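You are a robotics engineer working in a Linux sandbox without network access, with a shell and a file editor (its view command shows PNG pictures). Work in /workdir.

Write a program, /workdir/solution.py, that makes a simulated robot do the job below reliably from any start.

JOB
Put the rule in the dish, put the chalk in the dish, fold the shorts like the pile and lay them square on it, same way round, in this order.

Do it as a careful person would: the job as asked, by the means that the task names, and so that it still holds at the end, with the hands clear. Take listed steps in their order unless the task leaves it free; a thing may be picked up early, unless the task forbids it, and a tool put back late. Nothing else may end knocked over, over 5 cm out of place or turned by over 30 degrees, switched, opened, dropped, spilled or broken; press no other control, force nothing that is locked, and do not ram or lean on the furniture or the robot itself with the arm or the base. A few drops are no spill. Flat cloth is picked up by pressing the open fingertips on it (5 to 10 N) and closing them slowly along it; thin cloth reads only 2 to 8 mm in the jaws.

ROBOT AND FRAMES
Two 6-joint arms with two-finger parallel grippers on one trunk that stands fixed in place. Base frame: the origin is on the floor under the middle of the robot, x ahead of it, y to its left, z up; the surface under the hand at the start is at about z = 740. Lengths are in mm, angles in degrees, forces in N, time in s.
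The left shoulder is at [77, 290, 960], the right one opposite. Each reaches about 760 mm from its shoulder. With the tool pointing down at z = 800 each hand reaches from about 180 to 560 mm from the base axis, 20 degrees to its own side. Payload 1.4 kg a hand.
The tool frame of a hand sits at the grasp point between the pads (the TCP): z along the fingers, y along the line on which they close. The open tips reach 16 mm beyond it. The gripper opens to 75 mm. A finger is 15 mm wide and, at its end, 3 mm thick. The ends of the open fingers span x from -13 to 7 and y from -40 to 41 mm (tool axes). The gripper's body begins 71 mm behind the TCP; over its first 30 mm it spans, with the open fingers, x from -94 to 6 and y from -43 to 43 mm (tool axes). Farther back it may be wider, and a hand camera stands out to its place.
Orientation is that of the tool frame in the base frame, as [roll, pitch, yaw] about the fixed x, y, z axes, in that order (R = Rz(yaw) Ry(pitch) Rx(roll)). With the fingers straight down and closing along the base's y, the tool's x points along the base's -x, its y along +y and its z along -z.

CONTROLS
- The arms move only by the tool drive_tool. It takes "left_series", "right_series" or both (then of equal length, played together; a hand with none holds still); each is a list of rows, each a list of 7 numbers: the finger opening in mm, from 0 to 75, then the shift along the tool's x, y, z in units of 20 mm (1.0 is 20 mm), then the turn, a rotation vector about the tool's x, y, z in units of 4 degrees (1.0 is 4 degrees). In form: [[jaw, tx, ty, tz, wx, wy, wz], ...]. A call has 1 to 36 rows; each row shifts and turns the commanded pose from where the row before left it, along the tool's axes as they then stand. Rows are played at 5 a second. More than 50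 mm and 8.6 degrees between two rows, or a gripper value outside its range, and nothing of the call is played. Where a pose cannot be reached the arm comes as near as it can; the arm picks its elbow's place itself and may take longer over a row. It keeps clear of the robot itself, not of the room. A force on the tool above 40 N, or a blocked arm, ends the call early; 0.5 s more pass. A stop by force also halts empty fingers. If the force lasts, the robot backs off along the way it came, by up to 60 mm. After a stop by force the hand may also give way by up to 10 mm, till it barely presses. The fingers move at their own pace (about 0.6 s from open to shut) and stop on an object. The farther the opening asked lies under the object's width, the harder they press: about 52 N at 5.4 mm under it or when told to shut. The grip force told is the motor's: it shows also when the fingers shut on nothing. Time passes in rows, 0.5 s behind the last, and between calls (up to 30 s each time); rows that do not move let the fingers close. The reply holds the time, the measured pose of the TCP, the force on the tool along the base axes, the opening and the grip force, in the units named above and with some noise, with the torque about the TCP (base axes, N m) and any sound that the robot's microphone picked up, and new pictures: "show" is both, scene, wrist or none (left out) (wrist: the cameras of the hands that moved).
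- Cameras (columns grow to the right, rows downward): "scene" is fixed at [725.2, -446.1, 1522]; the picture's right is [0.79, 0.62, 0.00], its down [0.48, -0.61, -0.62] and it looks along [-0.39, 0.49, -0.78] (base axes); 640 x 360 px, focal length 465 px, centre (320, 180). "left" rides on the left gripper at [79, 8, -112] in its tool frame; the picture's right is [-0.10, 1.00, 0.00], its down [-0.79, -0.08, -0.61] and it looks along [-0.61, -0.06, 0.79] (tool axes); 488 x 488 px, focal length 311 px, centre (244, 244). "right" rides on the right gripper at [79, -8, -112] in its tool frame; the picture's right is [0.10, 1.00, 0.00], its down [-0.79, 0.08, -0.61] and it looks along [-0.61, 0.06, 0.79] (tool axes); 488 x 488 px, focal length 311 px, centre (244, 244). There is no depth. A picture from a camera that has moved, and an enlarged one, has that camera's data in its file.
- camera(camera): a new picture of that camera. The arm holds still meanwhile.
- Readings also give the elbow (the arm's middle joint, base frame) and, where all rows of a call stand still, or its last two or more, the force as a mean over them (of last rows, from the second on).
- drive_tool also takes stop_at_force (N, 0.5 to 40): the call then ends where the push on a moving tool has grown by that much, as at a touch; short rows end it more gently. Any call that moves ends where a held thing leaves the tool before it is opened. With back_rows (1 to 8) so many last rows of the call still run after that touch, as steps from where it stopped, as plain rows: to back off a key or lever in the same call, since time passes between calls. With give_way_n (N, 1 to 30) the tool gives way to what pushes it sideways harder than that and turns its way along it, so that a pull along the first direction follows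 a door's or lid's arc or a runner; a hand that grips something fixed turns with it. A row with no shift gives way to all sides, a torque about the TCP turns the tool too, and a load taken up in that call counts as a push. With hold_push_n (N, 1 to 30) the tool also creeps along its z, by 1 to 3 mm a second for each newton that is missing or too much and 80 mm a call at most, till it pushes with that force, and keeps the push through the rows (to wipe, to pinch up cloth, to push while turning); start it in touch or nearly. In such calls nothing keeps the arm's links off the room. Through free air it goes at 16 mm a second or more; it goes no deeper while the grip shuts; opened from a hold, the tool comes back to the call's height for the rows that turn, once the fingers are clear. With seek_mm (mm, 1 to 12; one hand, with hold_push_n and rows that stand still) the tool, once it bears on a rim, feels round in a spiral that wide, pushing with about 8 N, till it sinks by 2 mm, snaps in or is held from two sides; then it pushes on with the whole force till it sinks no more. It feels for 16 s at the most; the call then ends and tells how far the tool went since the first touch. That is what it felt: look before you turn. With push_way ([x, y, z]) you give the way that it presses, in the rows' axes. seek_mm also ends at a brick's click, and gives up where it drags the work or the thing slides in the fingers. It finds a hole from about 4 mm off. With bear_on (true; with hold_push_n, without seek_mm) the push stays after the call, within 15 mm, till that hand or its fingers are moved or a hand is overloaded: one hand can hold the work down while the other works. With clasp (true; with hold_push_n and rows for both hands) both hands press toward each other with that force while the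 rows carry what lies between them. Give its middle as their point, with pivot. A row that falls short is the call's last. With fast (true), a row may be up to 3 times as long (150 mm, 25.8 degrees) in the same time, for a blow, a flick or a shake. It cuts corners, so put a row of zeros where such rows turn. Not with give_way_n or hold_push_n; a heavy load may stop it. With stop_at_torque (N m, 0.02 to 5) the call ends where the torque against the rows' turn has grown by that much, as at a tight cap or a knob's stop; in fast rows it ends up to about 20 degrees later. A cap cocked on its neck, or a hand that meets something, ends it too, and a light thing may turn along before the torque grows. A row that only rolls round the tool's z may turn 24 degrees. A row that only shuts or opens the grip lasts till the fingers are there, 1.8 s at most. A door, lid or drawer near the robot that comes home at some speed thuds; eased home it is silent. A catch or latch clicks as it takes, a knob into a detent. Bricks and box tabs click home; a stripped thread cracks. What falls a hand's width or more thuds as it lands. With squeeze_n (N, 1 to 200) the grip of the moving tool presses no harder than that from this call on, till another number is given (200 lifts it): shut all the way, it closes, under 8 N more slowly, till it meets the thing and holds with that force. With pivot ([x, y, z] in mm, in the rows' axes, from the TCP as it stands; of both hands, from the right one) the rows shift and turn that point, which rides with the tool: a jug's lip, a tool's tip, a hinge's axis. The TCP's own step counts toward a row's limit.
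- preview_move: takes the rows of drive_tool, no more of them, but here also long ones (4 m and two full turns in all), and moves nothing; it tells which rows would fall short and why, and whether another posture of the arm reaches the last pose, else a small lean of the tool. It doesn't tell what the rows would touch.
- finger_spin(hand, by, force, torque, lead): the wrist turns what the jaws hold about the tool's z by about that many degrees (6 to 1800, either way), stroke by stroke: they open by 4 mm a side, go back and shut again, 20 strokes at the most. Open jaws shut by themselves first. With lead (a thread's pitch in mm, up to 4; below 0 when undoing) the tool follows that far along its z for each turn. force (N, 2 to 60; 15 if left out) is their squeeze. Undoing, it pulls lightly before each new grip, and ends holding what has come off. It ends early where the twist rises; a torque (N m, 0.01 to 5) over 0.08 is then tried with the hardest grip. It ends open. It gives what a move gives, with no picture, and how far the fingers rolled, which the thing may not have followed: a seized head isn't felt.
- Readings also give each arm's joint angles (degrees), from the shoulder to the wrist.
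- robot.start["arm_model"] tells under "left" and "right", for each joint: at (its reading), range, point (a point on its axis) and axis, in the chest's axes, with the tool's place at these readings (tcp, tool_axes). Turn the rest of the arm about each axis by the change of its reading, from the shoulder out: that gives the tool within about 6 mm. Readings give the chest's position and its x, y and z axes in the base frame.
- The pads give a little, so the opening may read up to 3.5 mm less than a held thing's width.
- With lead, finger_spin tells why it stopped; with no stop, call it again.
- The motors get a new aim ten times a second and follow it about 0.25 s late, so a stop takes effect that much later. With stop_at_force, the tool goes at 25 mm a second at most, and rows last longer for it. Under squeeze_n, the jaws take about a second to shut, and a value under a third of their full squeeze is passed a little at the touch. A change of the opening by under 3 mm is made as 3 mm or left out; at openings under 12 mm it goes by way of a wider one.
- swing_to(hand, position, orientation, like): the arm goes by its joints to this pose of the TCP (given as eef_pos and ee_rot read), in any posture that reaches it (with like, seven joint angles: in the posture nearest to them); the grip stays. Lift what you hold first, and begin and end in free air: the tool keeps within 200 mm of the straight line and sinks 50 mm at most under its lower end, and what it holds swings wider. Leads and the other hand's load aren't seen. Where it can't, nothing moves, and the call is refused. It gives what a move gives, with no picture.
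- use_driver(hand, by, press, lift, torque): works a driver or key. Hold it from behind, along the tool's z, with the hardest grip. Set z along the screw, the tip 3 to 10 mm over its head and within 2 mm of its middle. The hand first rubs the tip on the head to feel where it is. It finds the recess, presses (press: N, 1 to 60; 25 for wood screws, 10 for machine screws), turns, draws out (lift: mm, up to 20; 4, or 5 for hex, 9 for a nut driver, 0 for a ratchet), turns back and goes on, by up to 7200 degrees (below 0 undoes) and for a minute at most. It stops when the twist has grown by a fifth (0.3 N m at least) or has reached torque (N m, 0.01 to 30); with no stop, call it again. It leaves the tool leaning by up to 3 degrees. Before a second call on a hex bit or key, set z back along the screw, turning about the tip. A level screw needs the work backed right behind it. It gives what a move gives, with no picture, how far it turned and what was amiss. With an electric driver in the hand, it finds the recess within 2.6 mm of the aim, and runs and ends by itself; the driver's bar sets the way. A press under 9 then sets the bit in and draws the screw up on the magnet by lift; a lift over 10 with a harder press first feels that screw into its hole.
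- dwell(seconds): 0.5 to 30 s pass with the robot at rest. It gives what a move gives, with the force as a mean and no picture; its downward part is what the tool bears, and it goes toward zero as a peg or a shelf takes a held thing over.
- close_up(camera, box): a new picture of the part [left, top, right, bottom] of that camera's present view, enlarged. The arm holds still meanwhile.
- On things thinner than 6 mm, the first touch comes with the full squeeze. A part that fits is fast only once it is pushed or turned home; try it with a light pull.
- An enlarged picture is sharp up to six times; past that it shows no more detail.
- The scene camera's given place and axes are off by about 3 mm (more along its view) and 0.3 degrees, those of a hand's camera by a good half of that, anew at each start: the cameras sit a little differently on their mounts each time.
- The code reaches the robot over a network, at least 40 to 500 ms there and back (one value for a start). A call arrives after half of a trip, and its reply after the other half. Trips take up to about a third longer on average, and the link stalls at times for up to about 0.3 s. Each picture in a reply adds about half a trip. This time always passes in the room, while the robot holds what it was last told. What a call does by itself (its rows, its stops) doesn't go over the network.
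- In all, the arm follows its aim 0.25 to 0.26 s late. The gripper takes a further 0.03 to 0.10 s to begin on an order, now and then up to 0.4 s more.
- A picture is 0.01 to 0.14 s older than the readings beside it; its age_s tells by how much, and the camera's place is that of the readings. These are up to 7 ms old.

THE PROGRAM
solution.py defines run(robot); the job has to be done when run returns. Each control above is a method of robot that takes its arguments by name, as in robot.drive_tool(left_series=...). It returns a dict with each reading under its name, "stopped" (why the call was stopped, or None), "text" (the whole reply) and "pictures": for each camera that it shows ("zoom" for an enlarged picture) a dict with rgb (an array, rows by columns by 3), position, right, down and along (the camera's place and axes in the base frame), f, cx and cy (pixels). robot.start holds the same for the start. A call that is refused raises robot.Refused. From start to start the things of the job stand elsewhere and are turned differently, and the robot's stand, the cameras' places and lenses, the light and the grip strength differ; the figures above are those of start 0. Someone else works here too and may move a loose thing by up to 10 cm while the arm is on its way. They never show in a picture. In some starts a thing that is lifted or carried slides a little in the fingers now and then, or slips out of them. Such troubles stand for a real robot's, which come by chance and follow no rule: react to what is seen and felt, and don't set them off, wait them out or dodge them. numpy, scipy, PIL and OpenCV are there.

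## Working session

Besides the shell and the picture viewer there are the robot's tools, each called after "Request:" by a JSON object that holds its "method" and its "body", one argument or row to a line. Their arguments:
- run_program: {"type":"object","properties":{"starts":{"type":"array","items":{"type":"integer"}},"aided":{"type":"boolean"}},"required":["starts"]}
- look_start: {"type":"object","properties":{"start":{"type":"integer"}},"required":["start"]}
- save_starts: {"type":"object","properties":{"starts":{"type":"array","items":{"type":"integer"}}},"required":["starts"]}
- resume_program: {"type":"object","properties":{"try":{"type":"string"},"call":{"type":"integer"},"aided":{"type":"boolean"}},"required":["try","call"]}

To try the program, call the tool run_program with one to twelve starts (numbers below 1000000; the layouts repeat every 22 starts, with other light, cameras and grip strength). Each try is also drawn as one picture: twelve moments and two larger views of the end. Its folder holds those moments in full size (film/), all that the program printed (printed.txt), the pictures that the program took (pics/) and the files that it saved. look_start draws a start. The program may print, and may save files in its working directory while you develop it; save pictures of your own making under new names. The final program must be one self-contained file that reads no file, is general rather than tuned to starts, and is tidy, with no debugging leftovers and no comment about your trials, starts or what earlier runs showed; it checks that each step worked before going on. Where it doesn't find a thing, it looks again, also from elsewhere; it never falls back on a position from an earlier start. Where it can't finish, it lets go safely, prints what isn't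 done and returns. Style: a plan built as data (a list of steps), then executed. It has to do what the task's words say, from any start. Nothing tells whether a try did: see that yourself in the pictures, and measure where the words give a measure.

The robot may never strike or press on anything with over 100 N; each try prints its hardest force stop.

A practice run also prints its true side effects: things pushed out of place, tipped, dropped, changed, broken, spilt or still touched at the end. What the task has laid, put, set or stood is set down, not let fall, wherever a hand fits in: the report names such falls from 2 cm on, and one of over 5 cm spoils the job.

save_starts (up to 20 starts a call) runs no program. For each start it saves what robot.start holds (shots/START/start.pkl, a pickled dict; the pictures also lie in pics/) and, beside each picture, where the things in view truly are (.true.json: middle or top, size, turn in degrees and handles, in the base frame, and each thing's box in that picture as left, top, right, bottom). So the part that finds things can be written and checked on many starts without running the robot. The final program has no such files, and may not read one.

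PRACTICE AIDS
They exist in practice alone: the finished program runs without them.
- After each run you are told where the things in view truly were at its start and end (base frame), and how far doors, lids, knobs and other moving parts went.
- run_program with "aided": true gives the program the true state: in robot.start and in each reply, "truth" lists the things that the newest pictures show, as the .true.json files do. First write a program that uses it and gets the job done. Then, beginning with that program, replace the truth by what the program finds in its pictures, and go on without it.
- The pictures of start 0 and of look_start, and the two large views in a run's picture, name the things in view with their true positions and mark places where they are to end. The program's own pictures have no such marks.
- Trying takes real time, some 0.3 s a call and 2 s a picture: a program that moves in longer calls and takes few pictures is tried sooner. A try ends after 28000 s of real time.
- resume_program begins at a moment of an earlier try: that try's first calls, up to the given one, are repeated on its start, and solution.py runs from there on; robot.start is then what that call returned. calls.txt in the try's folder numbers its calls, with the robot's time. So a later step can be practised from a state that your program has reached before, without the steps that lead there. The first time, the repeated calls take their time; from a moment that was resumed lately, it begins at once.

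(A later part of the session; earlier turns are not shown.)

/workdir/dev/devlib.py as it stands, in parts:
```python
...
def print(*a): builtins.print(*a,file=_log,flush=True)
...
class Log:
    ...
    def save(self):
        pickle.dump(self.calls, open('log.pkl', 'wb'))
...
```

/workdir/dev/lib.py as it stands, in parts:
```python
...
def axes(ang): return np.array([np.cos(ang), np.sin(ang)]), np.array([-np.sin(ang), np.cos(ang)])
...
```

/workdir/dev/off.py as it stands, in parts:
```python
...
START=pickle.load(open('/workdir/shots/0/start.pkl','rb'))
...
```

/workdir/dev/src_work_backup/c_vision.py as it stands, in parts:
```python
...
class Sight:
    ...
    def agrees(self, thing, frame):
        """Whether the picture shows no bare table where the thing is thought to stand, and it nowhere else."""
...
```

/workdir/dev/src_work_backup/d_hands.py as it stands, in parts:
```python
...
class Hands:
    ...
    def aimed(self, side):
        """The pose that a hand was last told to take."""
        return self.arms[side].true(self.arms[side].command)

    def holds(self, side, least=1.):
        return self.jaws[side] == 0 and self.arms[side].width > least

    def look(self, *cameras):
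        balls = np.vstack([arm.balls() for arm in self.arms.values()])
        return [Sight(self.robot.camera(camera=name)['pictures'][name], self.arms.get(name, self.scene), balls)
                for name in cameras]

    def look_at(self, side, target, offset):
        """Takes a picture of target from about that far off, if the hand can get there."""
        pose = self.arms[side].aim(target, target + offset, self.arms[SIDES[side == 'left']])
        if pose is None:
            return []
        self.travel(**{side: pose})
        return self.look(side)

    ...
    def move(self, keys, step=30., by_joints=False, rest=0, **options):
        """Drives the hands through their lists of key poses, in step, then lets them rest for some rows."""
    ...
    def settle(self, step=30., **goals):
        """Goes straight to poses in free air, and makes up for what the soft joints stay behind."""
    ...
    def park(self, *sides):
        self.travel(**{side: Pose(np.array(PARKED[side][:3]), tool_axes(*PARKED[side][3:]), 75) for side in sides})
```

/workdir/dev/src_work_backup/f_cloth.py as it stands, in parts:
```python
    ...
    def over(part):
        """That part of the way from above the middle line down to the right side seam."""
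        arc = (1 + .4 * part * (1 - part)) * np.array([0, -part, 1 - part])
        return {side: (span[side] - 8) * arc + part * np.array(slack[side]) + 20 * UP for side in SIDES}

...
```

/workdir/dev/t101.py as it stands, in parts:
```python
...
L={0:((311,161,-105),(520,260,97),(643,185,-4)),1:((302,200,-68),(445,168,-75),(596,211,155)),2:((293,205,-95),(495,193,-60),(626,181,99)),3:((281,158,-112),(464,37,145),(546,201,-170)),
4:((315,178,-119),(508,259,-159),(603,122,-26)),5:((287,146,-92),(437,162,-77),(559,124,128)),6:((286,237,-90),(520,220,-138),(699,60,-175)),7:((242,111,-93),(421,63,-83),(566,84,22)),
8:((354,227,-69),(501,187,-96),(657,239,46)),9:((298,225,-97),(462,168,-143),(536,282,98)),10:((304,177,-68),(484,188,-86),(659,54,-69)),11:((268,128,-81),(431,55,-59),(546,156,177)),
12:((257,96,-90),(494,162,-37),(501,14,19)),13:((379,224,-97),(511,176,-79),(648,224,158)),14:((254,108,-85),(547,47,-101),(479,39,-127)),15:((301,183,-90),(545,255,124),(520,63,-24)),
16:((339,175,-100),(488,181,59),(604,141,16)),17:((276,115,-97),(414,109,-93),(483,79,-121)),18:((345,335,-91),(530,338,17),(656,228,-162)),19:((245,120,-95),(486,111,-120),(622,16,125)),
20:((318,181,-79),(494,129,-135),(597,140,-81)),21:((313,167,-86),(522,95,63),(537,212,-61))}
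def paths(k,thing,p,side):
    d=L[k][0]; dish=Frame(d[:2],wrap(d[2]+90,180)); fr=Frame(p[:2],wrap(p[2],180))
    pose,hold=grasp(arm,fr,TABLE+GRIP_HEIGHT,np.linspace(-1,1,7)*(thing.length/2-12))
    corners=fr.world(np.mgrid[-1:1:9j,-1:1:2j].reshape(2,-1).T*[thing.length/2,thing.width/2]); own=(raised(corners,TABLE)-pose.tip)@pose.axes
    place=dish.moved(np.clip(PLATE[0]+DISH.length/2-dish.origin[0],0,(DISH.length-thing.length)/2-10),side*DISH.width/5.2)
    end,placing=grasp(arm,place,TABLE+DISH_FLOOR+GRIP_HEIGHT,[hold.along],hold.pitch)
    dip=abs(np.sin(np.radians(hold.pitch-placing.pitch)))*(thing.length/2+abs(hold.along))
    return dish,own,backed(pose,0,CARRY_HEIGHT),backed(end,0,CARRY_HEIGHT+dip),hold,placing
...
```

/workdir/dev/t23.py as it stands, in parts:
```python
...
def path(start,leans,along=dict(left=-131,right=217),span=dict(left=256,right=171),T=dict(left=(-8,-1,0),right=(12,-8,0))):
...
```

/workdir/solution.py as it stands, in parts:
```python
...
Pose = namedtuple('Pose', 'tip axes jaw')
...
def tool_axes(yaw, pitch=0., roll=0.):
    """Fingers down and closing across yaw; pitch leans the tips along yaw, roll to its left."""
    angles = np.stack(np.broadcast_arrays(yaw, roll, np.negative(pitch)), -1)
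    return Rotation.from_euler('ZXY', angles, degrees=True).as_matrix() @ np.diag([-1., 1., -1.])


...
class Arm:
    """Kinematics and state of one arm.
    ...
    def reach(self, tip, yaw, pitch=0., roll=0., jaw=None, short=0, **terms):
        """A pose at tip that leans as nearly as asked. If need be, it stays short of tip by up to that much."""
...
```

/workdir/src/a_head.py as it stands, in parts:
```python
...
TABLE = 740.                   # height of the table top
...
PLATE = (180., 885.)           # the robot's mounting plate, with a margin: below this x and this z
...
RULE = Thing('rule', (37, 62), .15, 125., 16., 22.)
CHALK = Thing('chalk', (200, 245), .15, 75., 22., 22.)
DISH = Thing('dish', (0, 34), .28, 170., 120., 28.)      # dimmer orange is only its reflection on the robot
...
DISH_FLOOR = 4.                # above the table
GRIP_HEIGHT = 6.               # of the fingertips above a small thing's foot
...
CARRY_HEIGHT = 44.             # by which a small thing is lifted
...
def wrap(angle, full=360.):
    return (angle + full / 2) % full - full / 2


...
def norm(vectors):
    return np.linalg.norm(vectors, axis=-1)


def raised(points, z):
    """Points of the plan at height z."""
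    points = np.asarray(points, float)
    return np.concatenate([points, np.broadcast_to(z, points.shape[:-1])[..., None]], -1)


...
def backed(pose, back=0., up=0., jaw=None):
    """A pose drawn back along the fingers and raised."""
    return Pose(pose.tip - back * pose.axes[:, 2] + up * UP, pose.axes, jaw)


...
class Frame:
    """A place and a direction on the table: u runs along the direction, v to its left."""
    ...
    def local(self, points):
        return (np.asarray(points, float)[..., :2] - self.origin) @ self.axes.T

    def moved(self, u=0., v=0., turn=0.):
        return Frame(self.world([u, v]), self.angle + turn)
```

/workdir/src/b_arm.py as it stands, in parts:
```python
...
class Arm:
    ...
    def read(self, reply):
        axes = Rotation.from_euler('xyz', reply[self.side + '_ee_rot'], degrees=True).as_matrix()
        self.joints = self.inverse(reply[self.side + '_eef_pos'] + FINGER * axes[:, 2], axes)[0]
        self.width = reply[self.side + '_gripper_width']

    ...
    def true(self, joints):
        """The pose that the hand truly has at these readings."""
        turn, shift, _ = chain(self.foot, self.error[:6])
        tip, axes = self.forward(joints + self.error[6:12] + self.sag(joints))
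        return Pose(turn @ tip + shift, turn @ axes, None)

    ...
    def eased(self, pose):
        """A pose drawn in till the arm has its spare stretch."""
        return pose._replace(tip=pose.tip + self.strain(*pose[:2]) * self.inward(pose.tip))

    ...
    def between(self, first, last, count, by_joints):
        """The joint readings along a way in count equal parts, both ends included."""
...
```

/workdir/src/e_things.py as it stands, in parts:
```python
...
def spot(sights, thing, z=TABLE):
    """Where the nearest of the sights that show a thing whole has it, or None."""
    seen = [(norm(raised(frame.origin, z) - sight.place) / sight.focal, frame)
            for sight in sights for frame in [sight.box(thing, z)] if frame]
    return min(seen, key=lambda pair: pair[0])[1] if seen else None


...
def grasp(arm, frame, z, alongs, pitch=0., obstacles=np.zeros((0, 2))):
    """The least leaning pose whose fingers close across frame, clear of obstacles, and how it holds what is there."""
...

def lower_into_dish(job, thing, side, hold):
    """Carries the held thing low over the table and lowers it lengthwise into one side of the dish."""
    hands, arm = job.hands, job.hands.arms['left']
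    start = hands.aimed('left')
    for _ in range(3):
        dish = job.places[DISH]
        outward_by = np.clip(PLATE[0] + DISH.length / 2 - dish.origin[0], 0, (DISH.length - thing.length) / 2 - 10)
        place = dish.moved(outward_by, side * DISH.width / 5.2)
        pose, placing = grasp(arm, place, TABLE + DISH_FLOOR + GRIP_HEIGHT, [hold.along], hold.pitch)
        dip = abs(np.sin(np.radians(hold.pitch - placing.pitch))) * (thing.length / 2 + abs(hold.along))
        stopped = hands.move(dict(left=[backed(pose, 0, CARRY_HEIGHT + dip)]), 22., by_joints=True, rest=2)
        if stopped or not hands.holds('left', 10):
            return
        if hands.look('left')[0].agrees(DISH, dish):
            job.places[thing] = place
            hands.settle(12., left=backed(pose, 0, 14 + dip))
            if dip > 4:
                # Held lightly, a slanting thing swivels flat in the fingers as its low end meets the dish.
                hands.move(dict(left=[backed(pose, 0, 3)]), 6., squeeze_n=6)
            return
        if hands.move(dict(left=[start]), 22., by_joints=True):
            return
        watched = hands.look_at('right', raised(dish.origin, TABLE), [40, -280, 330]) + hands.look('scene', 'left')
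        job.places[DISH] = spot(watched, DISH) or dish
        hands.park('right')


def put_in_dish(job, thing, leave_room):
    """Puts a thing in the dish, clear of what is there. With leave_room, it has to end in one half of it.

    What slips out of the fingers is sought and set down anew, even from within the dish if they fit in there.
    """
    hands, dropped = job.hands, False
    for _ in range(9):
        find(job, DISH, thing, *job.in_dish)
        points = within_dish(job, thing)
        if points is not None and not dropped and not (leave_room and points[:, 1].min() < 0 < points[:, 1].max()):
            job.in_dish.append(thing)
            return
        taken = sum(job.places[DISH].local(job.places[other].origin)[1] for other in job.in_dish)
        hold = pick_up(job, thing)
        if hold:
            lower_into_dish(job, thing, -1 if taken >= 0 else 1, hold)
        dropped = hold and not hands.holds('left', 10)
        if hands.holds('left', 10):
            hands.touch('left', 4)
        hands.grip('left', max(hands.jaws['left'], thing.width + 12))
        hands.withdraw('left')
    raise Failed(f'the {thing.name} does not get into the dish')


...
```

```bash
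cd /workdir && python3 - <<'EOF'
s=open('src/e_things.py').read()
old=s[s.index("def lower_into_dish"):s.index("def put_in_dish")]
new='''def lower_into_dish(job, thing, side, hold):
    """Carries the held thing low over the table and lowers it lengthwise into one side of the dish."""
    hands, arm = job.hands, job.hands.arms['left']
    start = hands.aimed('left')
    far_end = raised(job.places[thing].u, 0) @ start.axes * (thing.length / 2 + abs(hold.along))

    def dip(pose):
        """How much lower than the grip an end of the thing hangs."""
        return abs(pose.axes[2] @ far_end)

    for _ in range(3):
        dish = job.places[DISH]
        outward_by = np.clip(PLATE[0] + DISH.length / 2 - dish.origin[0], 0, (DISH.length - thing.length) / 2 - 10)
        place = dish.moved(outward_by, side * DISH.width / 5.2)
        pose = grasp(arm, place, TABLE + DISH_FLOOR + GRIP_HEIGHT, [hold.along], hold.pitch)[0]
        swing = map(arm.true, arm.between(start, backed(pose, 0, CARRY_HEIGHT + dip(pose)), 4, True))
        way = [backed(key, 0, max(start.tip[2] + dip(key) - key.tip[2], 0)) for key in swing]
        if hands.move(dict(left=way[1:]), 22., by_joints=True, rest=2) or not hands.holds('left', 10):
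            return
        if hands.look('left')[0].agrees(DISH, dish):
            job.places[thing] = place
            hands.settle(12., left=backed(pose, 0, 14 + dip(pose)))
            if dip(pose) > 4:
                # Held lightly, a slanting thing swivels flat in the fingers as its low end meets the dish.
                hands.move(dict(left=[backed(pose, 0, 3)]), 6., squeeze_n=6)
            return
        if hands.move(dict(left=way[-2::-1]), 22., by_joints=True):
            return
        watched = hands.look_at('right', raised(dish.origin, TABLE), [40, -280, 330]) + hands.look('scene', 'left')
        job.places[DISH] = spot(watched, DISH) or dish
        hands.park('right')


'''
open('src/e_things.py','w').write(s.replace(old,new))
EOF
cat > dev/t104.py <<'EOF'
exec(open('/workdir/dev/t101.py').read().split("if __name__")[0])
for k in L:
    out=[]
    for thing,p,side in ((RULE,L[k][1],-1),(CHALK,L[k][2],1)):
        dish,own,start,b,hold,placing=paths(k,thing,p,side); low=[];tz=[]
        fr=Frame(p[:2],wrap(p[2],180))
        far_end = raised(fr.u, 0) @ start.axes * (thing.length / 2 + abs(hold.along))
        dip=lambda pose: abs(pose.axes[2] @ far_end)
        od=abs(np.sin(np.radians(hold.pitch-placing.pitch)))*(thing.length/2+abs(hold.along))
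        goal=backed(b,0,dip(b)-od)
        swing = map(arm.true, arm.between(start, goal, 4, True))
        way = [backed(key, 0, max(start.tip[2] + dip(key) - key.tip[2], 0)) for key in swing]
        assert norm(way[0].tip-start.tip)<.5 and norm(way[-1].tip-goal.tip)<.5,(way[0].tip-start.tip,way[-1].tip-goal.tip)
        for a,b in zip(way,way[1:]):
          for q in arm.between(a,b,10,True):
            t=arm.true(q); P=t.tip+own@t.axes.T; over=(np.abs(dish.local(P))<[88,63]).all(1); tz.append(t.tip[2]); low.append(P[over,2].min() if over.any() else 999)
        first=[l for l in low if l<999][:6]
        out.append('%s pitch %3d>%3d dip %4.1f/%4.1f tip z %.0f..%.0f clearance %3.0f rim %3.0f'%(thing.name,hold.pitch,placing.pitch,od,dip(goal),min(tz),max(tz),min(low)-768,min(first)-768))
    print(k,' | '.join(out))
EOF
python3 dev/t104.py
```

```text
0 rule pitch   0>  0 dip  0.0/ 0.0 tip z 790..797 clearance  20 rim  22 | chalk pitch  28> 14 dip  9.1/ 9.0 tip z 790..816 clearance  20 rim  38
1 rule pitch   0>  0 dip  0.0/ 0.0 tip z 790..796 clearance  18 rim  18 | chalk pitch  18>  4 dip  9.1/ 9.0 tip z 790..812 clearance  19 rim  38
2 rule pitch   0>  0 dip  0.0/ 0.0 tip z 790..800 clearance  20 rim  24 | chalk pitch -12>-12 dip  0.0/ 0.0 tip z 790..795 clearance  14 rim  14
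3 rule pitch   4>  2 dip  2.2/ 2.2 tip z 790..805 clearance  20 rim  30 | chalk pitch   6>  2 dip  2.6/ 2.6 tip z 790..806 clearance  20 rim  32
4 rule pitch   0>  0 dip  0.0/ 0.0 tip z 790..799 clearance  20 rim  22 | chalk pitch  24> 24 dip  0.0/ 0.0 tip z 790..815 clearance  20 rim  37
5 rule pitch   0>  0 dip  0.0/ 0.0 tip z 790..795 clearance  18 rim  18 | chalk pitch  14>  0 dip  9.1/ 9.1 tip z 790..809 clearance  20 rim  34
6 rule pitch   0>  0 dip  0.0/ 0.0 tip z 790..804 clearance  20 rim  29 | chalk pitch  42>  0 dip 36.5/36.5 tip z 790..831 clearance  19 rim  23
7 rule pitch   0>  0 dip  0.0/ 0.0 tip z 790..797 clearance  20 rim  21 | chalk pitch  18>  0 dip 11.6/11.6 tip z 790..809 clearance  19 rim  36
8 rule pitch   0>  0 dip  0.0/ 0.0 tip z 790..795 clearance  19 rim  19 | chalk pitch  30> 30 dip  0.0/ 0.0 tip z 790..816 clearance  18 rim  36
9 rule pitch   0>  0 dip  0.0/ 0.0 tip z 790..798 clearance  20 rim  21 | chalk pitch   0>  0 dip  0.0/ 0.0 tip z 790..802 clearance  20 rim  27
10 rule pitch   0>  0 dip  0.0/ 0.0 tip z 790..797 clearance  20 rim  21 | chalk pitch  38>  2 dip 27.0/27.0 tip z 790..822 clearance  19 rim  36
11 rule pitch   0>  0 dip  0.0/ 0.0 tip z 790..799 clearance  20 rim  21 | chalk pitch  10>  0 dip  6.5/ 6.5 tip z 790..809 clearance  20 rim  34
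12 rule pitch   0>  0 dip  0.0/ 0.0 tip z 790..799 clearance  20 rim  24 | chalk pitch   8>  0 dip  5.2/ 5.2 tip z 790..806 clearance  19 rim  31
13 rule pitch   0>  0 dip  0.0/ 0.0 tip z 790..796 clearance  18 rim  18 | chalk pitch  28> 28 dip  0.0/ 0.0 tip z 790..810 clearance  19 rim  32
14 rule pitch  -2> -2 dip  0.0/ 0.0 tip z 790..799 clearance  19 rim  22 | chalk pitch   0>  0 dip  0.0/ 0.0 tip z 790..803 clearance  20 rim  28
15 rule pitch   0>  0 dip  0.0/ 0.0 tip z 790..801 clearance  20 rim  26 | chalk pitch  12>  6 dip  3.9/ 3.9 tip z 790..810 clearance  20 rim  36
16 rule pitch   0>  0 dip  0.0/ 0.0 tip z 790..795 clearance  18 rim  18 | chalk pitch  22> 22 dip  0.0/ 0.0 tip z 790..811 clearance  19 rim  33
17 rule pitch   0>  0 dip  0.0/ 0.0 tip z 790..794 clearance  18 rim  18 | chalk pitch   0>  0 dip  0.0/ 0.0 tip z 790..799 clearance  20 rim  25
18 rule pitch   2>  2 dip  0.0/ 0.0 tip z 790..801 clearance  20 rim  24 | chalk pitch  30> 30 dip  0.0/ 0.0 tip z 790..817 clearance  19 rim  35
19 rule pitch   0>  0 dip  0.0/ 0.0 tip z 790..798 clearance  20 rim  24 | chalk pitch  36>  0 dip 27.0/27.0 tip z 790..822 clearance  20 rim  37
20 rule pitch   0>  0 dip  0.0/ 0.0 tip z 790..798 clearance  20 rim  24 | chalk pitch  -8> -8 dip  0.0/ 0.0 tip z 790..794 clearance  16 rim  16
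21 rule pitch   0>  0 dip  0.0/ 0.0 tip z 790..800 clearance  20 rim  25 | chalk pitch   2>  2 dip  0.0/ 0.0 tip z 790..803 clearance  20 rim  29
```

```bash
cd /workdir && cat src/*.py > solution.py && python3 dev/lint.py solution.py; awk 'length>120' solution.py; python3 - <<'EOF'
exec(open('/workdir/dev/off.py').read())
arm=Arm(START,'right')
print(arm.reach(np.array([500,-300,760.]),0,30,-2,56,level=30.,floor=TABLE+28))
print(arm.reach(np.array([800,-500,860.]),-80,12,55,short=100,room=5))
print(arm.eased(Pose(np.array([580,-290,900.]),tool_axes(0),75)))
EOF
mkdir -p dev/src_091 && cp src/*.py dev/src_091/ && md5sum solution.py
```

```text
unused local .0 in genexpr
unused local .0 in genexpr
unused local .0 in genexpr
unused local .0 in genexpr
unused local .0 in genexpr
unused local .0 in genexpr
unused local .0 in genexpr
unused local .0 in genexpr
unused local .0 in genexpr
unused local .0 in genexpr
unused local .0 in genexpr
unused local balls in look
unused local first in play
unused local step in move
unused local thing in spot
unused local z in spot
unused local sights in find
unused local .0 in genexpr
unused local .0 in genexpr
unused local .0 in genexpr
unused local lower_finger in fold_lengthwise
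unused local frame in grips
unused local tips in grips
unused local out in lifted
unused local up in lifted
unused local way in lifted
unused local arc in over
unused local .0 in genexpr
unused local legs in fold_across
unused local ahead in grips
unused local height in grips
unused local roll in grips
unused local jaw in grips
unused local .0 in genexpr
unused local .0 in genexpr
unused local diagonal in watch_folded
unused local .0 in genexpr
unused local .0 in genexpr
unused local .0 in genexpr
unused globals {'run'}
unused methods []
unused attrs set()
long [] 1339
Pose(tip=array([ 500., -300.,  760.]), axes=array([[-0.9,  0. ,  0.5],
       [-0. ,  1. , -0. ],
       [-0.5, -0. , -0.9]]), jaw=56)
Pose(tip=array([ 800., -500.,  860.]), axes=array([[ 0.2,  0.4,  0.9],
       [ 1. ,  0.1, -0.3],
       [-0.2,  0.9, -0.4]]), jaw=None)
Pose(tip=array([ 492.9, -291.7,  900. ]), axes=array([[-1.,  0.,  0.],
       [ 0.,  1.,  0.],
       [ 0.,  0., -1.]]), jaw=75)
9310d2f1eeb582be0cd5a4180b1d5749  solution.py
```

Request:
{"method": "run_program", "body": {
  "starts": [533,541,544,546,547,548,550,552,555,556,558,560]
}}

```text
start 533: the program ran to its end; ended at 478 s after 229 calls; force stops 0; side effects: none; picture: runs/091_start533/film.png
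truly, at the start (base frame, mm): rule middle [437.0, 162.0, 751.0], turned -77.0 degrees; crew dish top [287.0, 146.0, 744.0], turned -92.0 degrees; chalk middle [559.0, 124.0, 751.0], turned 128.0 degrees; work shorts middle [468.0, -310.0, 743.0], its own corners (two of the hem, then the upper outer ends) [[259.0, 27.0, 746.0], [203.0, -605.0, 746.0], [691.0, -529.0, 747.0], [725.0, -137.0, 751.0]], the middle of its top edge [709.0, -331.0, 742.0], 100% lying open; dish middle [287.0, 146.0, 754.0], turned -92.0 degrees
truly, at the end (base frame, mm): rule middle [284.0, 124.0, 755.0], turned -3.0 degrees; crew dish top [287.0, 146.0, 744.0], turned -92.0 degrees; chalk middle [288.0, 173.0, 755.0], turned 177.0 degrees; work shorts middle [479.0, -783.0, 782.0], its own corners (two of the hem, then the upper outer ends) [[572.0, -917.0, 773.0], [577.0, -955.0, 771.0], [631.0, -822.0, 775.0], [623.0, -825.0, 799.0]], the middle of its top edge [603.0, -637.0, 787.0], 30% lying open; dish middle [287.0, 146.0, 754.0], turned -92.0 degrees; folded shorts middle [495.0, -812.0, 764.0], turned -82.0 degrees; folded shorts middle [477.0, -812.0, 748.0], turned -84.0 degrees
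The job is done.

start 541: the program ran to its end; ended at 406 s after 228 calls; force stops 0; side effects: none; picture: runs/091_start541/film.png
truly, at the start (base frame, mm): rule middle [511.0, 176.0, 751.0], turned -79.0 degrees; crew dish top [379.0, 224.0, 744.0], turned -97.0 degrees; chalk middle [648.0, 224.0, 751.0], turned 158.0 degrees; work shorts middle [518.0, -210.0, 743.0], its own corners (two of the hem, then the upper outer ends) [[309.0, 127.0, 746.0], [253.0, -505.0, 746.0], [741.0, -429.0, 747.0], [775.0, -37.0, 751.0]], the middle of its top edge [759.0, -231.0, 742.0], 100% lying open; dish middle [379.0, 224.0, 754.0], turned -97.0 degrees
truly, at the end (base frame, mm): rule middle [374.0, 200.0, 755.0], turned -8.0 degrees; crew dish top [379.0, 224.0, 744.0], turned -97.0 degrees; chalk middle [387.0, 248.0, 755.0], turned 173.0 degrees; work shorts middle [459.0, -717.0, 782.0], its own corners (two of the hem, then the upper outer ends) [[525.0, -859.0, 774.0], [538.0, -892.0, 763.0], [612.0, -783.0, 776.0], [605.0, -759.0, 793.0]], the middle of its top edge [608.0, -584.0, 778.0], 32% lying open; dish middle [379.0, 224.0, 754.0], turned -97.0 degrees; folded shorts middle [472.0, -729.0, 764.0], turned -91.0 degrees; folded shorts middle [452.0, -730.0, 748.0], turned -93.0 degrees
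The job is done.

start 544: the program ran to its end; ended at 434 s after 241 calls; force stops 0; side effects: none; picture: runs/091_start544/film.png
truly, at the start (base frame, mm): rule middle [488.0, 181.0, 751.0], turned 59.0 degrees; crew dish top [339.0, 175.0, 744.0], turned -100.0 degrees; chalk middle [604.0, 141.0, 751.0], turned 16.0 degrees; work shorts middle [468.0, -260.0, 743.0], its own corners (two of the hem, then the upper outer ends) [[259.0, 77.0, 746.0], [203.0, -555.0, 746.0], [691.0, -479.0, 747.0], [725.0, -87.0, 751.0]], the middle of its top edge [709.0, -281.0, 742.0], 100% lying open; dish middle [339.0, 175.0, 754.0], turned -100.0 degrees
truly, at the end (base frame, mm): rule middle [277.0, 157.0, 755.0], turned -3.0 degrees; crew dish top [280.0, 179.0, 744.0], turned -94.0 degrees; chalk middle [290.0, 207.0, 755.0], turned -3.0 degrees; work shorts middle [444.0, -756.0, 782.0], its own corners (two of the hem, then the upper outer ends) [[495.0, -918.0, 773.0], [509.0, -940.0, 784.0], [589.0, -828.0, 776.0], [582.0, -827.0, 797.0]], the middle of its top edge [604.0, -637.0, 786.0], 31% lying open; dish middle [280.0, 179.0, 754.0], turned -94.0 degrees; folded shorts middle [456.0, -772.0, 764.0], turned -96.0 degrees; folded shorts middle [438.0, -764.0, 748.0], turned -99.0 degrees
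The job is done.

start 546: the program ran to its end; ended at 620 s after 311 calls; force stops 0; side effects: none; picture: runs/091_start546/film.png
truly, at the start (base frame, mm): rule middle [530.0, 338.0, 751.0], turned 17.0 degrees; crew dish top [345.0, 335.0, 744.0], turned -91.0 degrees; chalk middle [656.0, 228.0, 751.0], turned -162.0 degrees; work shorts middle [518.0, -110.0, 743.0], its own corners (two of the hem, then the upper outer ends) [[309.0, 227.0, 746.0], [253.0, -405.0, 746.0], [741.0, -329.0, 747.0], [775.0, 63.0, 751.0]], the middle of its top edge [759.0, -131.0, 742.0], 100% lying open; dish middle [345.0, 335.0, 754.0], turned -91.0 degrees
truly, at the end (base frame, mm): rule middle [344.0, 315.0, 755.0], turned 0.0 degrees; crew dish top [346.0, 335.0, 744.0], turned -91.0 degrees; chalk middle [348.0, 360.0, 755.0], turned 179.0 degrees; work shorts middle [480.0, -581.0, 782.0], its own corners (two of the hem, then the upper outer ends) [[542.0, -724.0, 773.0], [560.0, -762.0, 755.0], [619.0, -666.0, 776.0], [614.0, -639.0, 791.0]], the middle of its top edge [634.0, -469.0, 779.0], 31% lying open; dish middle [346.0, 335.0, 754.0], turned -91.0 degrees; folded shorts middle [489.0, -598.0, 764.0], turned -97.0 degrees; folded shorts middle [472.0, -589.0, 748.0], turned -100.0 degrees
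The job is done.

start 547: the program ran to its end; ended at 383 s after 231 calls; force stops 0; side effects: none; picture: runs/091_start547/film.png
truly, at the start (base frame, mm): rule middle [486.0, 111.0, 751.0], turned -120.0 degrees; crew dish top [245.0, 120.0, 744.0], turned -95.0 degrees; chalk middle [622.0, 16.0, 751.0], turned 125.0 degrees; work shorts middle [418.0, -310.0, 743.0], its own corners (two of the hem, then the upper outer ends) [[209.0, 27.0, 746.0], [153.0, -605.0, 746.0], [641.0, -529.0, 747.0], [675.0, -137.0, 751.0]], the middle of its top edge [659.0, -331.0, 742.0], 100% lying open; dish middle [245.0, 120.0, 754.0], turned -95.0 degrees
truly, at the end (base frame, mm): rule middle [254.0, 98.0, 755.0], turned 176.0 degrees; crew dish top [245.0, 120.0, 744.0], turned -95.0 degrees; chalk middle [260.0, 147.0, 755.0], turned 175.0 degrees; work shorts middle [383.0, -785.0, 782.0], its own corners (two of the hem, then the upper outer ends) [[454.0, -945.0, 773.0], [472.0, -950.0, 783.0], [532.0, -837.0, 773.0], [526.0, -860.0, 789.0]], the middle of its top edge [535.0, -663.0, 790.0], 30% lying open; dish middle [245.0, 120.0, 754.0], turned -95.0 degrees; folded shorts middle [392.0, -803.0, 764.0], turned -88.0 degrees; folded shorts middle [373.0, -806.0, 748.0], turned -91.0 degrees
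The job is done.

start 548: the program ran to its end; ended at 449 s after 228 calls; force stops 0; side effects: none; picture: runs/091_start548/film.png
truly, at the start (base frame, mm): rule middle [494.0, 129.0, 751.0], turned -135.0 degrees; crew dish top [318.0, 181.0, 744.0], turned -79.0 degrees; chalk middle [597.0, 140.0, 751.0], turned -81.0 degrees; work shorts middle [468.0, -260.0, 743.0], its own corners (two of the hem, then the upper outer ends) [[259.0, 77.0, 746.0], [203.0, -555.0, 746.0], [691.0, -479.0, 747.0], [725.0, -87.0, 751.0]], the middle of its top edge [709.0, -281.0, 742.0], 100% lying open; dish middle [318.0, 181.0, 754.0], turned -79.0 degrees
truly, at the end (base frame, mm): rule middle [319.0, 158.0, 755.0], turned -168.0 degrees; crew dish top [318.0, 181.0, 744.0], turned -79.0 degrees; chalk middle [318.0, 203.0, 755.0], turned -168.0 degrees; work shorts middle [393.0, -782.0, 782.0], its own corners (two of the hem, then the upper outer ends) [[457.0, -927.0, 773.0], [467.0, -965.0, 768.0], [542.0, -846.0, 776.0], [536.0, -841.0, 794.0]], the middle of its top edge [546.0, -654.0, 787.0], 31% lying open; dish middle [318.0, 181.0, 754.0], turned -79.0 degrees; folded shorts middle [409.0, -798.0, 764.0], turned -88.0 degrees; folded shorts middle [390.0, -800.0, 748.0], turned -91.0 degrees
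The job is done.

start 550: the program ran to its end; ended at 496 s after 261 calls; force stops 0; side effects: none; picture: runs/091_start550/film.png
truly, at the start (base frame, mm): rule middle [520.0, 260.0, 751.0], turned 97.0 degrees; crew dish top [311.0, 161.0, 744.0], turned -105.0 degrees; chalk middle [643.0, 185.0, 751.0], turned -4.0 degrees; work shorts middle [468.0, -260.0, 743.0], its own corners (two of the hem, then the upper outer ends) [[259.0, 77.0, 746.0], [203.0, -555.0, 746.0], [691.0, -479.0, 747.0], [725.0, -87.0, 751.0]], the middle of its top edge [709.0, -281.0, 742.0], 100% lying open; dish middle [311.0, 161.0, 754.0], turned -105.0 degrees
truly, at the end (base frame, mm): rule middle [302.0, 142.0, 755.0], turned 165.0 degrees; crew dish top [311.0, 161.0, 744.0], turned -105.0 degrees; chalk middle [319.0, 184.0, 755.0], turned -16.0 degrees; work shorts middle [384.0, -764.0, 782.0], its own corners (two of the hem, then the upper outer ends) [[464.0, -914.0, 772.0], [472.0, -934.0, 770.0], [538.0, -816.0, 774.0], [525.0, -819.0, 794.0]], the middle of its top edge [529.0, -628.0, 789.0], 31% lying open; dish middle [311.0, 161.0, 754.0], turned -105.0 degrees; folded shorts middle [391.0, -780.0, 764.0], turned -86.0 degrees; folded shorts middle [372.0, -780.0, 748.0], turned -88.0 degrees
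The job is done.

start 552: the program ran to its end; ended at 408 s after 220 calls; force stops 0; side effects: none; picture: runs/091_start552/film.png
truly, at the start (base frame, mm): rule middle [495.0, 193.0, 751.0], turned -60.0 degrees; crew dish top [293.0, 205.0, 744.0], turned -95.0 degrees; chalk middle [626.0, 181.0, 751.0], turned 99.0 degrees; work shorts middle [468.0, -260.0, 743.0], its own corners (two of the hem, then the upper outer ends) [[259.0, 77.0, 746.0], [203.0, -555.0, 746.0], [691.0, -479.0, 747.0], [725.0, -87.0, 751.0]], the middle of its top edge [709.0, -281.0, 742.0], 100% lying open; dish middle [293.0, 205.0, 754.0], turned -95.0 degrees
truly, at the end (base frame, mm): rule middle [291.0, 182.0, 755.0], turned -6.0 degrees; crew dish top [293.0, 205.0, 744.0], turned -95.0 degrees; chalk middle [297.0, 229.0, 755.0], turned -4.0 degrees; work shorts middle [461.0, -740.0, 782.0], its own corners (two of the hem, then the upper outer ends) [[550.0, -874.0, 773.0], [557.0, -909.0, 767.0], [619.0, -780.0, 776.0], [605.0, -788.0, 800.0]], the middle of its top edge [599.0, -597.0, 791.0], 31% lying open; dish middle [293.0, 205.0, 754.0], turned -95.0 degrees; folded shorts middle [474.0, -754.0, 764.0], turned -83.0 degrees; folded shorts middle [456.0, -753.0, 748.0], turned -86.0 degrees
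The job is done.

start 555: the program ran to its end; ended at 384 s after 229 calls; force stops 0; side effects: none; picture: runs/091_start555/film.png
truly, at the start (base frame, mm): rule middle [437.0, 162.0, 751.0], turned -77.0 degrees; crew dish top [287.0, 146.0, 744.0], turned -92.0 degrees; chalk middle [559.0, 124.0, 751.0], turned 128.0 degrees; work shorts middle [468.0, -310.0, 743.0], its own corners (two of the hem, then the upper outer ends) [[259.0, 27.0, 746.0], [203.0, -605.0, 746.0], [691.0, -529.0, 747.0], [725.0, -137.0, 751.0]], the middle of its top edge [709.0, -331.0, 742.0], 100% lying open; dish middle [287.0, 146.0, 754.0], turned -92.0 degrees
truly, at the end (base frame, mm): rule middle [285.0, 124.0, 755.0], turned -2.0 degrees; crew dish top [287.0, 146.0, 744.0], turned -92.0 degrees; chalk middle [289.0, 173.0, 755.0], turned 178.0 degrees; work shorts middle [476.0, -785.0, 782.0], its own corners (two of the hem, then the upper outer ends) [[562.0, -926.0, 773.0], [579.0, -944.0, 777.0], [632.0, -816.0, 774.0], [627.0, -835.0, 792.0]], the middle of its top edge [609.0, -643.0, 793.0], 30% lying open; dish middle [287.0, 146.0, 754.0], turned -92.0 degrees; folded shorts middle [495.0, -812.0, 764.0], turned -82.0 degrees; folded shorts middle [477.0, -812.0, 748.0], turned -84.0 degrees
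The job is done.

start 556: the program ran to its end; ended at 453 s after 231 calls; force stops 0; side effects: none; picture: runs/091_start556/film.png
truly, at the start (base frame, mm): rule middle [520.0, 220.0, 751.0], turned -138.0 degrees; crew dish top [286.0, 237.0, 744.0], turned -90.0 degrees; chalk middle [699.0, 60.0, 751.0], turned -175.0 degrees; work shorts middle [468.0, -210.0, 743.0], its own corners (two of the hem, then the upper outer ends) [[259.0, 127.0, 746.0], [203.0, -505.0, 746.0], [691.0, -429.0, 747.0], [725.0, -37.0, 751.0]], the middle of its top edge [709.0, -231.0, 742.0], 100% lying open; dish middle [286.0, 237.0, 754.0], turned -90.0 degrees
truly, at the end (base frame, mm): rule middle [285.0, 215.0, 755.0], turned -179.0 degrees; crew dish top [286.0, 237.0, 744.0], turned -90.0 degrees; chalk middle [288.0, 262.0, 755.0], turned -179.0 degrees; work shorts middle [439.0, -716.0, 782.0], its own corners (two of the hem, then the upper outer ends) [[482.0, -854.0, 773.0], [507.0, -891.0, 756.0], [582.0, -797.0, 776.0], [574.0, -779.0, 795.0]], the middle of its top edge [598.0, -600.0, 778.0], 31% lying open; dish middle [286.0, 237.0, 754.0], turned -90.0 degrees; folded shorts middle [446.0, -730.0, 764.0], turned -95.0 degrees; folded shorts middle [427.0, -723.0, 748.0], turned -98.0 degrees
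The job is done.

start 558: the program ran to its end; ended at 445 s after 225 calls; force stops 0; side effects: none; picture: runs/091_start558/film.png
truly, at the start (base frame, mm): rule middle [501.0, 187.0, 751.0], turned -96.0 degrees; crew dish top [354.0, 227.0, 744.0], turned -69.0 degrees; chalk middle [657.0, 239.0, 751.0], turned 46.0 degrees; work shorts middle [518.0, -210.0, 743.0], its own corners (two of the hem, then the upper outer ends) [[309.0, 127.0, 746.0], [253.0, -505.0, 746.0], [741.0, -429.0, 747.0], [775.0, -37.0, 751.0]], the middle of its top edge [759.0, -231.0, 742.0], 100% lying open; dish middle [354.0, 227.0, 754.0], turned -69.0 degrees
truly, at the end (base frame, mm): rule middle [362.0, 209.0, 755.0], turned 20.0 degrees; crew dish top [354.0, 227.0, 744.0], turned -69.0 degrees; chalk middle [348.0, 250.0, 755.0], turned 21.0 degrees; work shorts middle [453.0, -728.0, 781.0], its own corners (two of the hem, then the upper outer ends) [[534.0, -868.0, 773.0], [540.0, -912.0, 759.0], [605.0, -786.0, 774.0], [590.0, -761.0, 794.0]], the middle of its top edge [586.0, -588.0, 779.0], 32% lying open; dish middle [354.0, 227.0, 754.0], turned -69.0 degrees; folded shorts middle [456.0, -749.0, 764.0], turned -89.0 degrees; folded shorts middle [437.0, -752.0, 748.0], turned -91.0 degrees
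The job is done.

start 560: the program ran to its end; ended at 393 s after 222 calls; force stops 0; side effects: none; picture: runs/091_start560/film.png
truly, at the start (base frame, mm): rule middle [484.0, 188.0, 751.0], turned -86.0 degrees; crew dish top [304.0, 177.0, 744.0], turned -68.0 degrees; chalk middle [659.0, 54.0, 751.0], turned -69.0 degrees; work shorts middle [468.0, -260.0, 743.0], its own corners (two of the hem, then the upper outer ends) [[259.0, 77.0, 746.0], [203.0, -555.0, 746.0], [691.0, -479.0, 747.0], [725.0, -87.0, 751.0]], the middle of its top edge [709.0, -281.0, 742.0], 100% lying open; dish middle [304.0, 177.0, 754.0], turned -68.0 degrees
truly, at the end (base frame, mm): rule middle [312.0, 158.0, 755.0], turned 22.0 degrees; crew dish top [304.0, 177.0, 744.0], turned -68.0 degrees; chalk middle [295.0, 202.0, 755.0], turned 22.0 degrees; work shorts middle [505.0, -754.0, 782.0], its own corners (two of the hem, then the upper outer ends) [[596.0, -885.0, 773.0], [612.0, -918.0, 771.0], [662.0, -790.0, 776.0], [651.0, -797.0, 797.0]], the middle of its top edge [634.0, -606.0, 791.0], 30% lying open; dish middle [304.0, 177.0, 754.0], turned -68.0 degrees; folded shorts middle [522.0, -780.0, 764.0], turned -82.0 degrees; folded shorts middle [504.0, -779.0, 748.0], turned -85.0 degrees
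The job is done.
```

```bash
cd /workdir; head -c 700 dev/j077.txt; echo; cat dev/judge.py; cat dev/endfilm.py
```

```text
{509:((281,158,-112),(275,135,157),(290,181,158),[[473,-939],[487,-956],[551,-829],[543,-855],[535,-660]],(414,-811,-84)),
520:((254,108,-85),(265,87,-174),(261,134,-174),[[501,-949],[502,-976],[582,-856],[565,-869],[584,-676]],(449,-824,-95)),
521:((301,183,-90),(300,161,180),(306,205,0),[[490,-931],[504,-949],[577,-818],[562,-851],[565,-658]],(430,-796,-89)),
522:((339,174,-100),(334,153,-9),(348,198,-9),[[515,-905],[524,-933],[596,-829],[582,-834],[615,-647]],(456,-772,-96)),
523:((276,115,-97),(277,93,-7),(278,138,173),[[407,-935],[407,-971],[488,-860],[482,-859],[505,-669]],(353,-804,-93)),
524:((347,332,-91),(342,313,0),(343,358,180),[[528,-736],[536,-766],[623,-657],[611,-658],[642,-4
exec(open('/workdir/dev/off.py').read())
# start: dish(x,y,yaw) rule(x,y,yaw) chalk(x,y,yaw) own corners + neck (xy), pile (x,y,yaw)
D=eval(open(sys.argv[1]).read())
for s,(dish,rule,chalk,own,pile) in D.items():
    f=Frame(pile[:2],pile[2]+90).moved(139,158.5); O=f.local(np.array(own,float)); d=Frame(dish[:2],dish[2]+90); m=[]
    for t,p in ((RULE,rule),(CHALK,chalk)):
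        c=d.local(Frame(p[:2],p[2]).world(np.array([[1,1],[1,-1],[-1,1],[-1,-1]])*[t.length/2,t.width/2])); m.append(int((np.array([85,60])-np.abs(c)).min()))
    print(s,'dish margins',m,'| own',O.round().astype(int).tolist(),'| out: waist %.0f spine(neck) %.0f hem %.0f'%(O[:,0].max(),O[4,1],-317-O[:,1].min()))
import glob,cv2,numpy as np,sys
T=[]
for d in sorted(glob.glob('/workdir/runs/%s_start*'%sys.argv[1])):
    im=cv2.imread(d+'/film.png')[600:1000,760:1160].copy(); cv2.putText(im,d.split('start')[-1],(3,14),0,.5,(0,255,255),1); T.append(im)
T+=[T[0]*0]*(-len(T)%4)
cv2.imwrite('/workdir/view/s.png',np.vstack([np.hstack(T[k:k+4]) for k in range(0,len(T),4)]))
```

```bash
cd /workdir && cat > dev/j091.txt <<'EOF'
{533:((287,146,-92),(284,124,-3),(288,173,177),[[572,-917],[577,-955],[631,-822],[623,-825],[603,-637]],(495,-812,-82)),
541:((379,224,-97),(374,200,-8),(387,248,173),[[525,-859],[538,-892],[612,-783],[605,-759],[608,-584]],(472,-729,-91)),
544:((280,179,-94),(277,157,-3),(290,207,-3),[[495,-918],[509,-940],[589,-828],[582,-827],[604,-637]],(456,-772,-96)),
546:((346,335,-91),(344,315,0),(348,360,179),[[542,-724],[560,-762],[619,-666],[614,-639],[634,-469]],(489,-598,-97)),
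547:((245,120,-95),(254,98,176),(260,147,175),[[454,-945],[472,-950],[532,-837],[526,-860],[535,-663]],(392,-803,-88)),
548:((318,181,-79),(319,158,-168),(318,203,-168),[[457,-927],[467,-965],[542,-846],[536,-841],[546,-654]],(409,-798,-88)),
550:((311,161,-105),(302,142,165),(319,184,-16),[[464,-914],[472,-934],[538,-816],[525,-819],[529,-628]],(391,-780,-86)),
552:((293,205,-95),(291,182,-6),(297,229,-4),[[550,-874],[557,-909],[619,-780],[605,-788],[599,-597]],(474,-754,-83)),
555:((287,146,-92),(285,124,-2),(289,173,178),[[562,-926],[579,-944],[632,-816],[627,-835],[609,-643]],(495,-812,-82)),
556:((286,237,-90),(285,215,-179),(288,262,-179),[[482,-854],[507,-891],[582,-797],[574,-779],[598,-600]],(446,-730,-95)),
558:((354,227,-69),(362,209,20),(348,250,21),[[534,-868],[540,-912],[605,-786],[590,-761],[586,-588]],(456,-749,-89)),
560:((304,177,-68),(312,158,22),(295,202,22),[[596,-885],[612,-918],[662,-790],[651,-797],[634,-606]],(522,-780,-82))}
EOF
python3 dev/judge.py dev/j091.txt; python3 dev/endfilm.py 091
```

```text
533 dish margins [20, 21] | own [[-77, -273], [-78, -312], [-6, -187], [-14, -189], [-8, 0]] | out: waist -6 spine(neck) -0 hem -5
541 dish margins [20, 24] | own [[-84, -288], [-70, -320], [2, -210], [-5, -186], [-6, -11]] | out: waist 2 spine(neck) -11 hem 3
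544 dish margins [20, 19] | own [[-85, -300], [-69, -320], [-1, -200], [-8, -200], [-6, -9]] | out: waist -1 spine(neck) -9 hem 3
546 dish margins [20, 23] | own [[-71, -277], [-49, -313], [-2, -210], [-10, -184], [-11, -13]] | out: waist -2 spine(neck) -13 hem -4
547 dish margins [11, 20] | own [[-82, -303], [-64, -308], [0, -197], [-7, -220], [9, -24]] | out: waist 9 spine(neck) -24 hem -9
548 dish margins [18, 26] | own [[-96, -289], [-87, -327], [-8, -211], [-14, -206], [3, -19]] | out: waist 3 spine(neck) -19 hem 10
550 dish margins [18, 24] | own [[-76, -297], [-69, -318], [5, -205], [-8, -207], [9, -16]] | out: waist 9 spine(neck) -16 hem 1
552 dish margins [22, 24] | own [[-78, -287], [-76, -322], [2, -202], [-13, -208], [4, -18]] | out: waist 4 spine(neck) -18 hem 5
555 dish margins [21, 21] | own [[-89, -281], [-74, -301], [-4, -182], [-11, -200], [-3, -7]] | out: waist -3 spine(neck) -7 hem -16
556 dish margins [21, 23] | own [[-92, -279], [-64, -314], [2, -213], [-7, -196], [1, -16]] | out: waist 2 spine(neck) -16 hem -3
558 dish margins [21, 25] | own [[-63, -279], [-58, -323], [9, -198], [-5, -173], [-6, 0]] | out: waist 9 spine(neck) 0 hem 6
560 dish margins [22, 22] | own [[-80, -273], [-69, -308], [-2, -188], [-14, -193], [-4, -2]] | out: waist -2 spine(neck) -2 hem -9
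```

View /workdir/view/s.png

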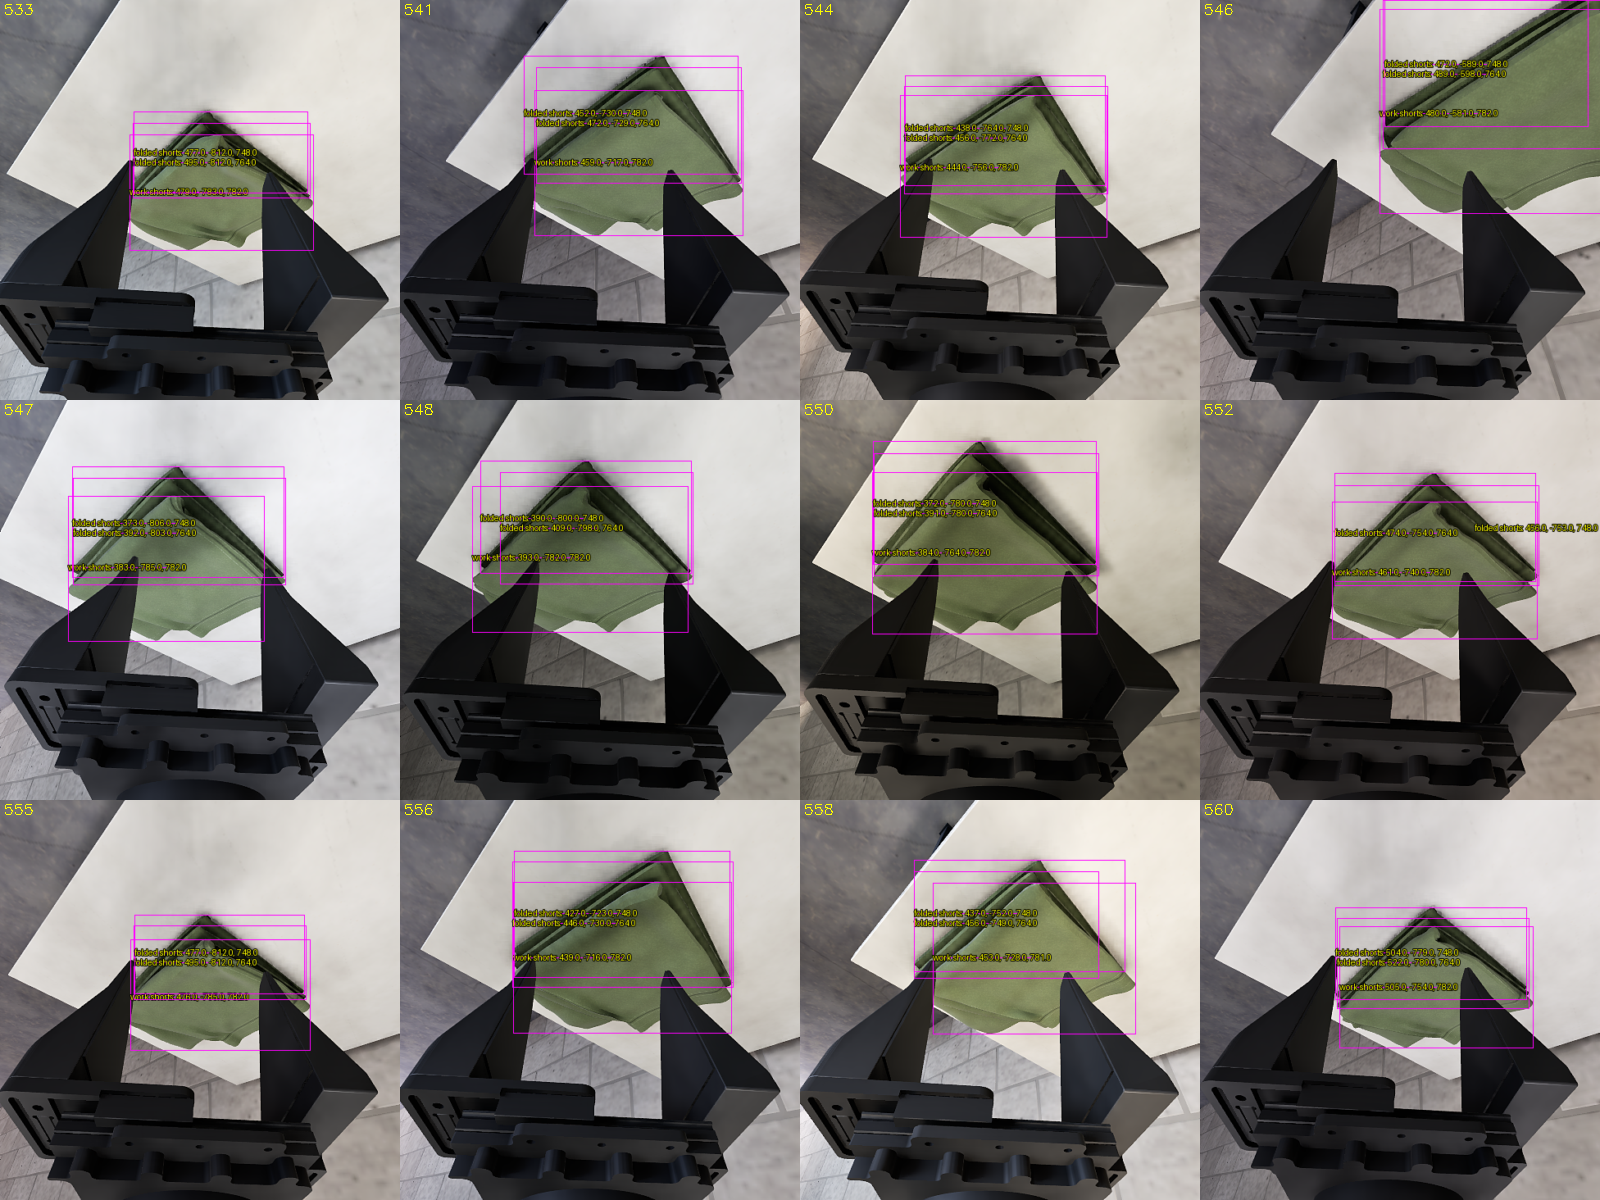

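```bash
cd /workdir && sed -n 55,112p runs/091_start544/calls.txt | tr '\n' ';'; echo; ls runs/091_start544/pics | grep png | tr '\n' ' ' | cut -c1-900; ls runs/091_start544/film; python3 - <<'EOF'
from PIL import Image,ImageDraw
import glob,os
fs=[f for f in sorted(glob.glob('runs/091_start544/pics/*.png')) if 60<=int(os.path.basename(f)[:3])<=125][:15]
W=Image.new('RGB',(5*360,3*360))
for i,f in enumerate(fs):
    im=Image.open(f).convert('RGB').resize((360,360)); ImageDraw.Draw(im).text((3,3),os.path.basename(f),fill=(255,0,0)); W.paste(im,((i%5)*360,(i//5)*360))
W.save('view/s.png')
EOF
```

```text
55 106.7 s drive_tool;56 110.0 s drive_tool;57 111.2 s drive_tool;58 114.7 s drive_tool;59 114.8 s camera;60 116.8 s drive_tool;61 119.3 s drive_tool;62 121.7 s drive_tool;63 123.4 s drive_tool;64 125.0 s drive_tool;65 126.2 s drive_tool;66 126.3 s camera;67 127.3 s drive_tool;68 127.5 s camera;69 130.1 s drive_tool;70 131.8 s drive_tool;71 131.9 s camera;72 133.4 s drive_tool;73 135.1 s drive_tool;74 135.3 s camera;75 136.8 s drive_tool;76 138.4 s drive_tool;77 141.7 s drive_tool;78 143.2 s drive_tool;79 148.1 s drive_tool;80 148.2 s camera;81 152.8 s drive_tool;82 159.1 s drive_tool;83 159.2 s camera;84 159.5 s camera;85 159.8 s camera;86 166.1 s drive_tool;87 171.6 s drive_tool;88 171.8 s camera;89 173.7 s drive_tool;90 175.2 s drive_tool;91 177.8 s drive_tool;92 180.2 s drive_tool;93 181.8 s drive_tool;94 183.5 s drive_tool;95 185.6 s drive_tool;96 185.8 s camera;97 188.1 s drive_tool;98 193.9 s drive_tool;99 194.0 s camera;100 202.0 s drive_tool;101 202.1 s camera;102 205.7 s drive_tool;103 210.8 s drive_tool;104 210.9 s camera;105 214.1 s drive_tool;106 214.2 s camera;107 219.3 s drive_tool;108 221.8 s drive_tool;109 222.0 s camera;110 224.1 s drive_tool;111 225.6 s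 drive_tool;112 226.9 s drive_tool;
000_left.png 000_right.png 000_scene.png 002_scene.png 003_left.png 004_right.png 006_left.png 009_left.png 011_left.png 014_left.png 016_left.png 019_left.png 021_left.png 023_left.png 027_right.png 030_right.png 032_right.png 035_right.png 037_right.png 039_right.png 042_right.png 044_right.png 049_left.png 052_left.png 056_right.png 058_right.png 062_left.png 066_left.png 073_left.png 082_left.png 084_left.png 088_left.png 091_left.png 099_left.png 103_right.png 104_scene.png 105_left.png 109_left.png 118_left.png 122_left.png 124_left.png 128_right.png 130_right.png 134_left.png 144_right.png 155_left.png 156_right.png 157_scene.png 168_right.png 170_right.png 174_left.png 176_left.png 179_right.png 181_right.png 183_right.png 186_right.png 188_right.png 190_right.png 192_right.png 194_right.png 214_left.png 215_scene.png 218_left.png 219_scene.png 222_left.png 223_scene.png 226_left
00_0s.png
01_25s.png
02_70s.png
03_102s.png
04_130s.png
05_160s.png
06_235s.png
07_275s.png
08_348s.png
09_373s.png
10_397s.png
11_434s.png
```

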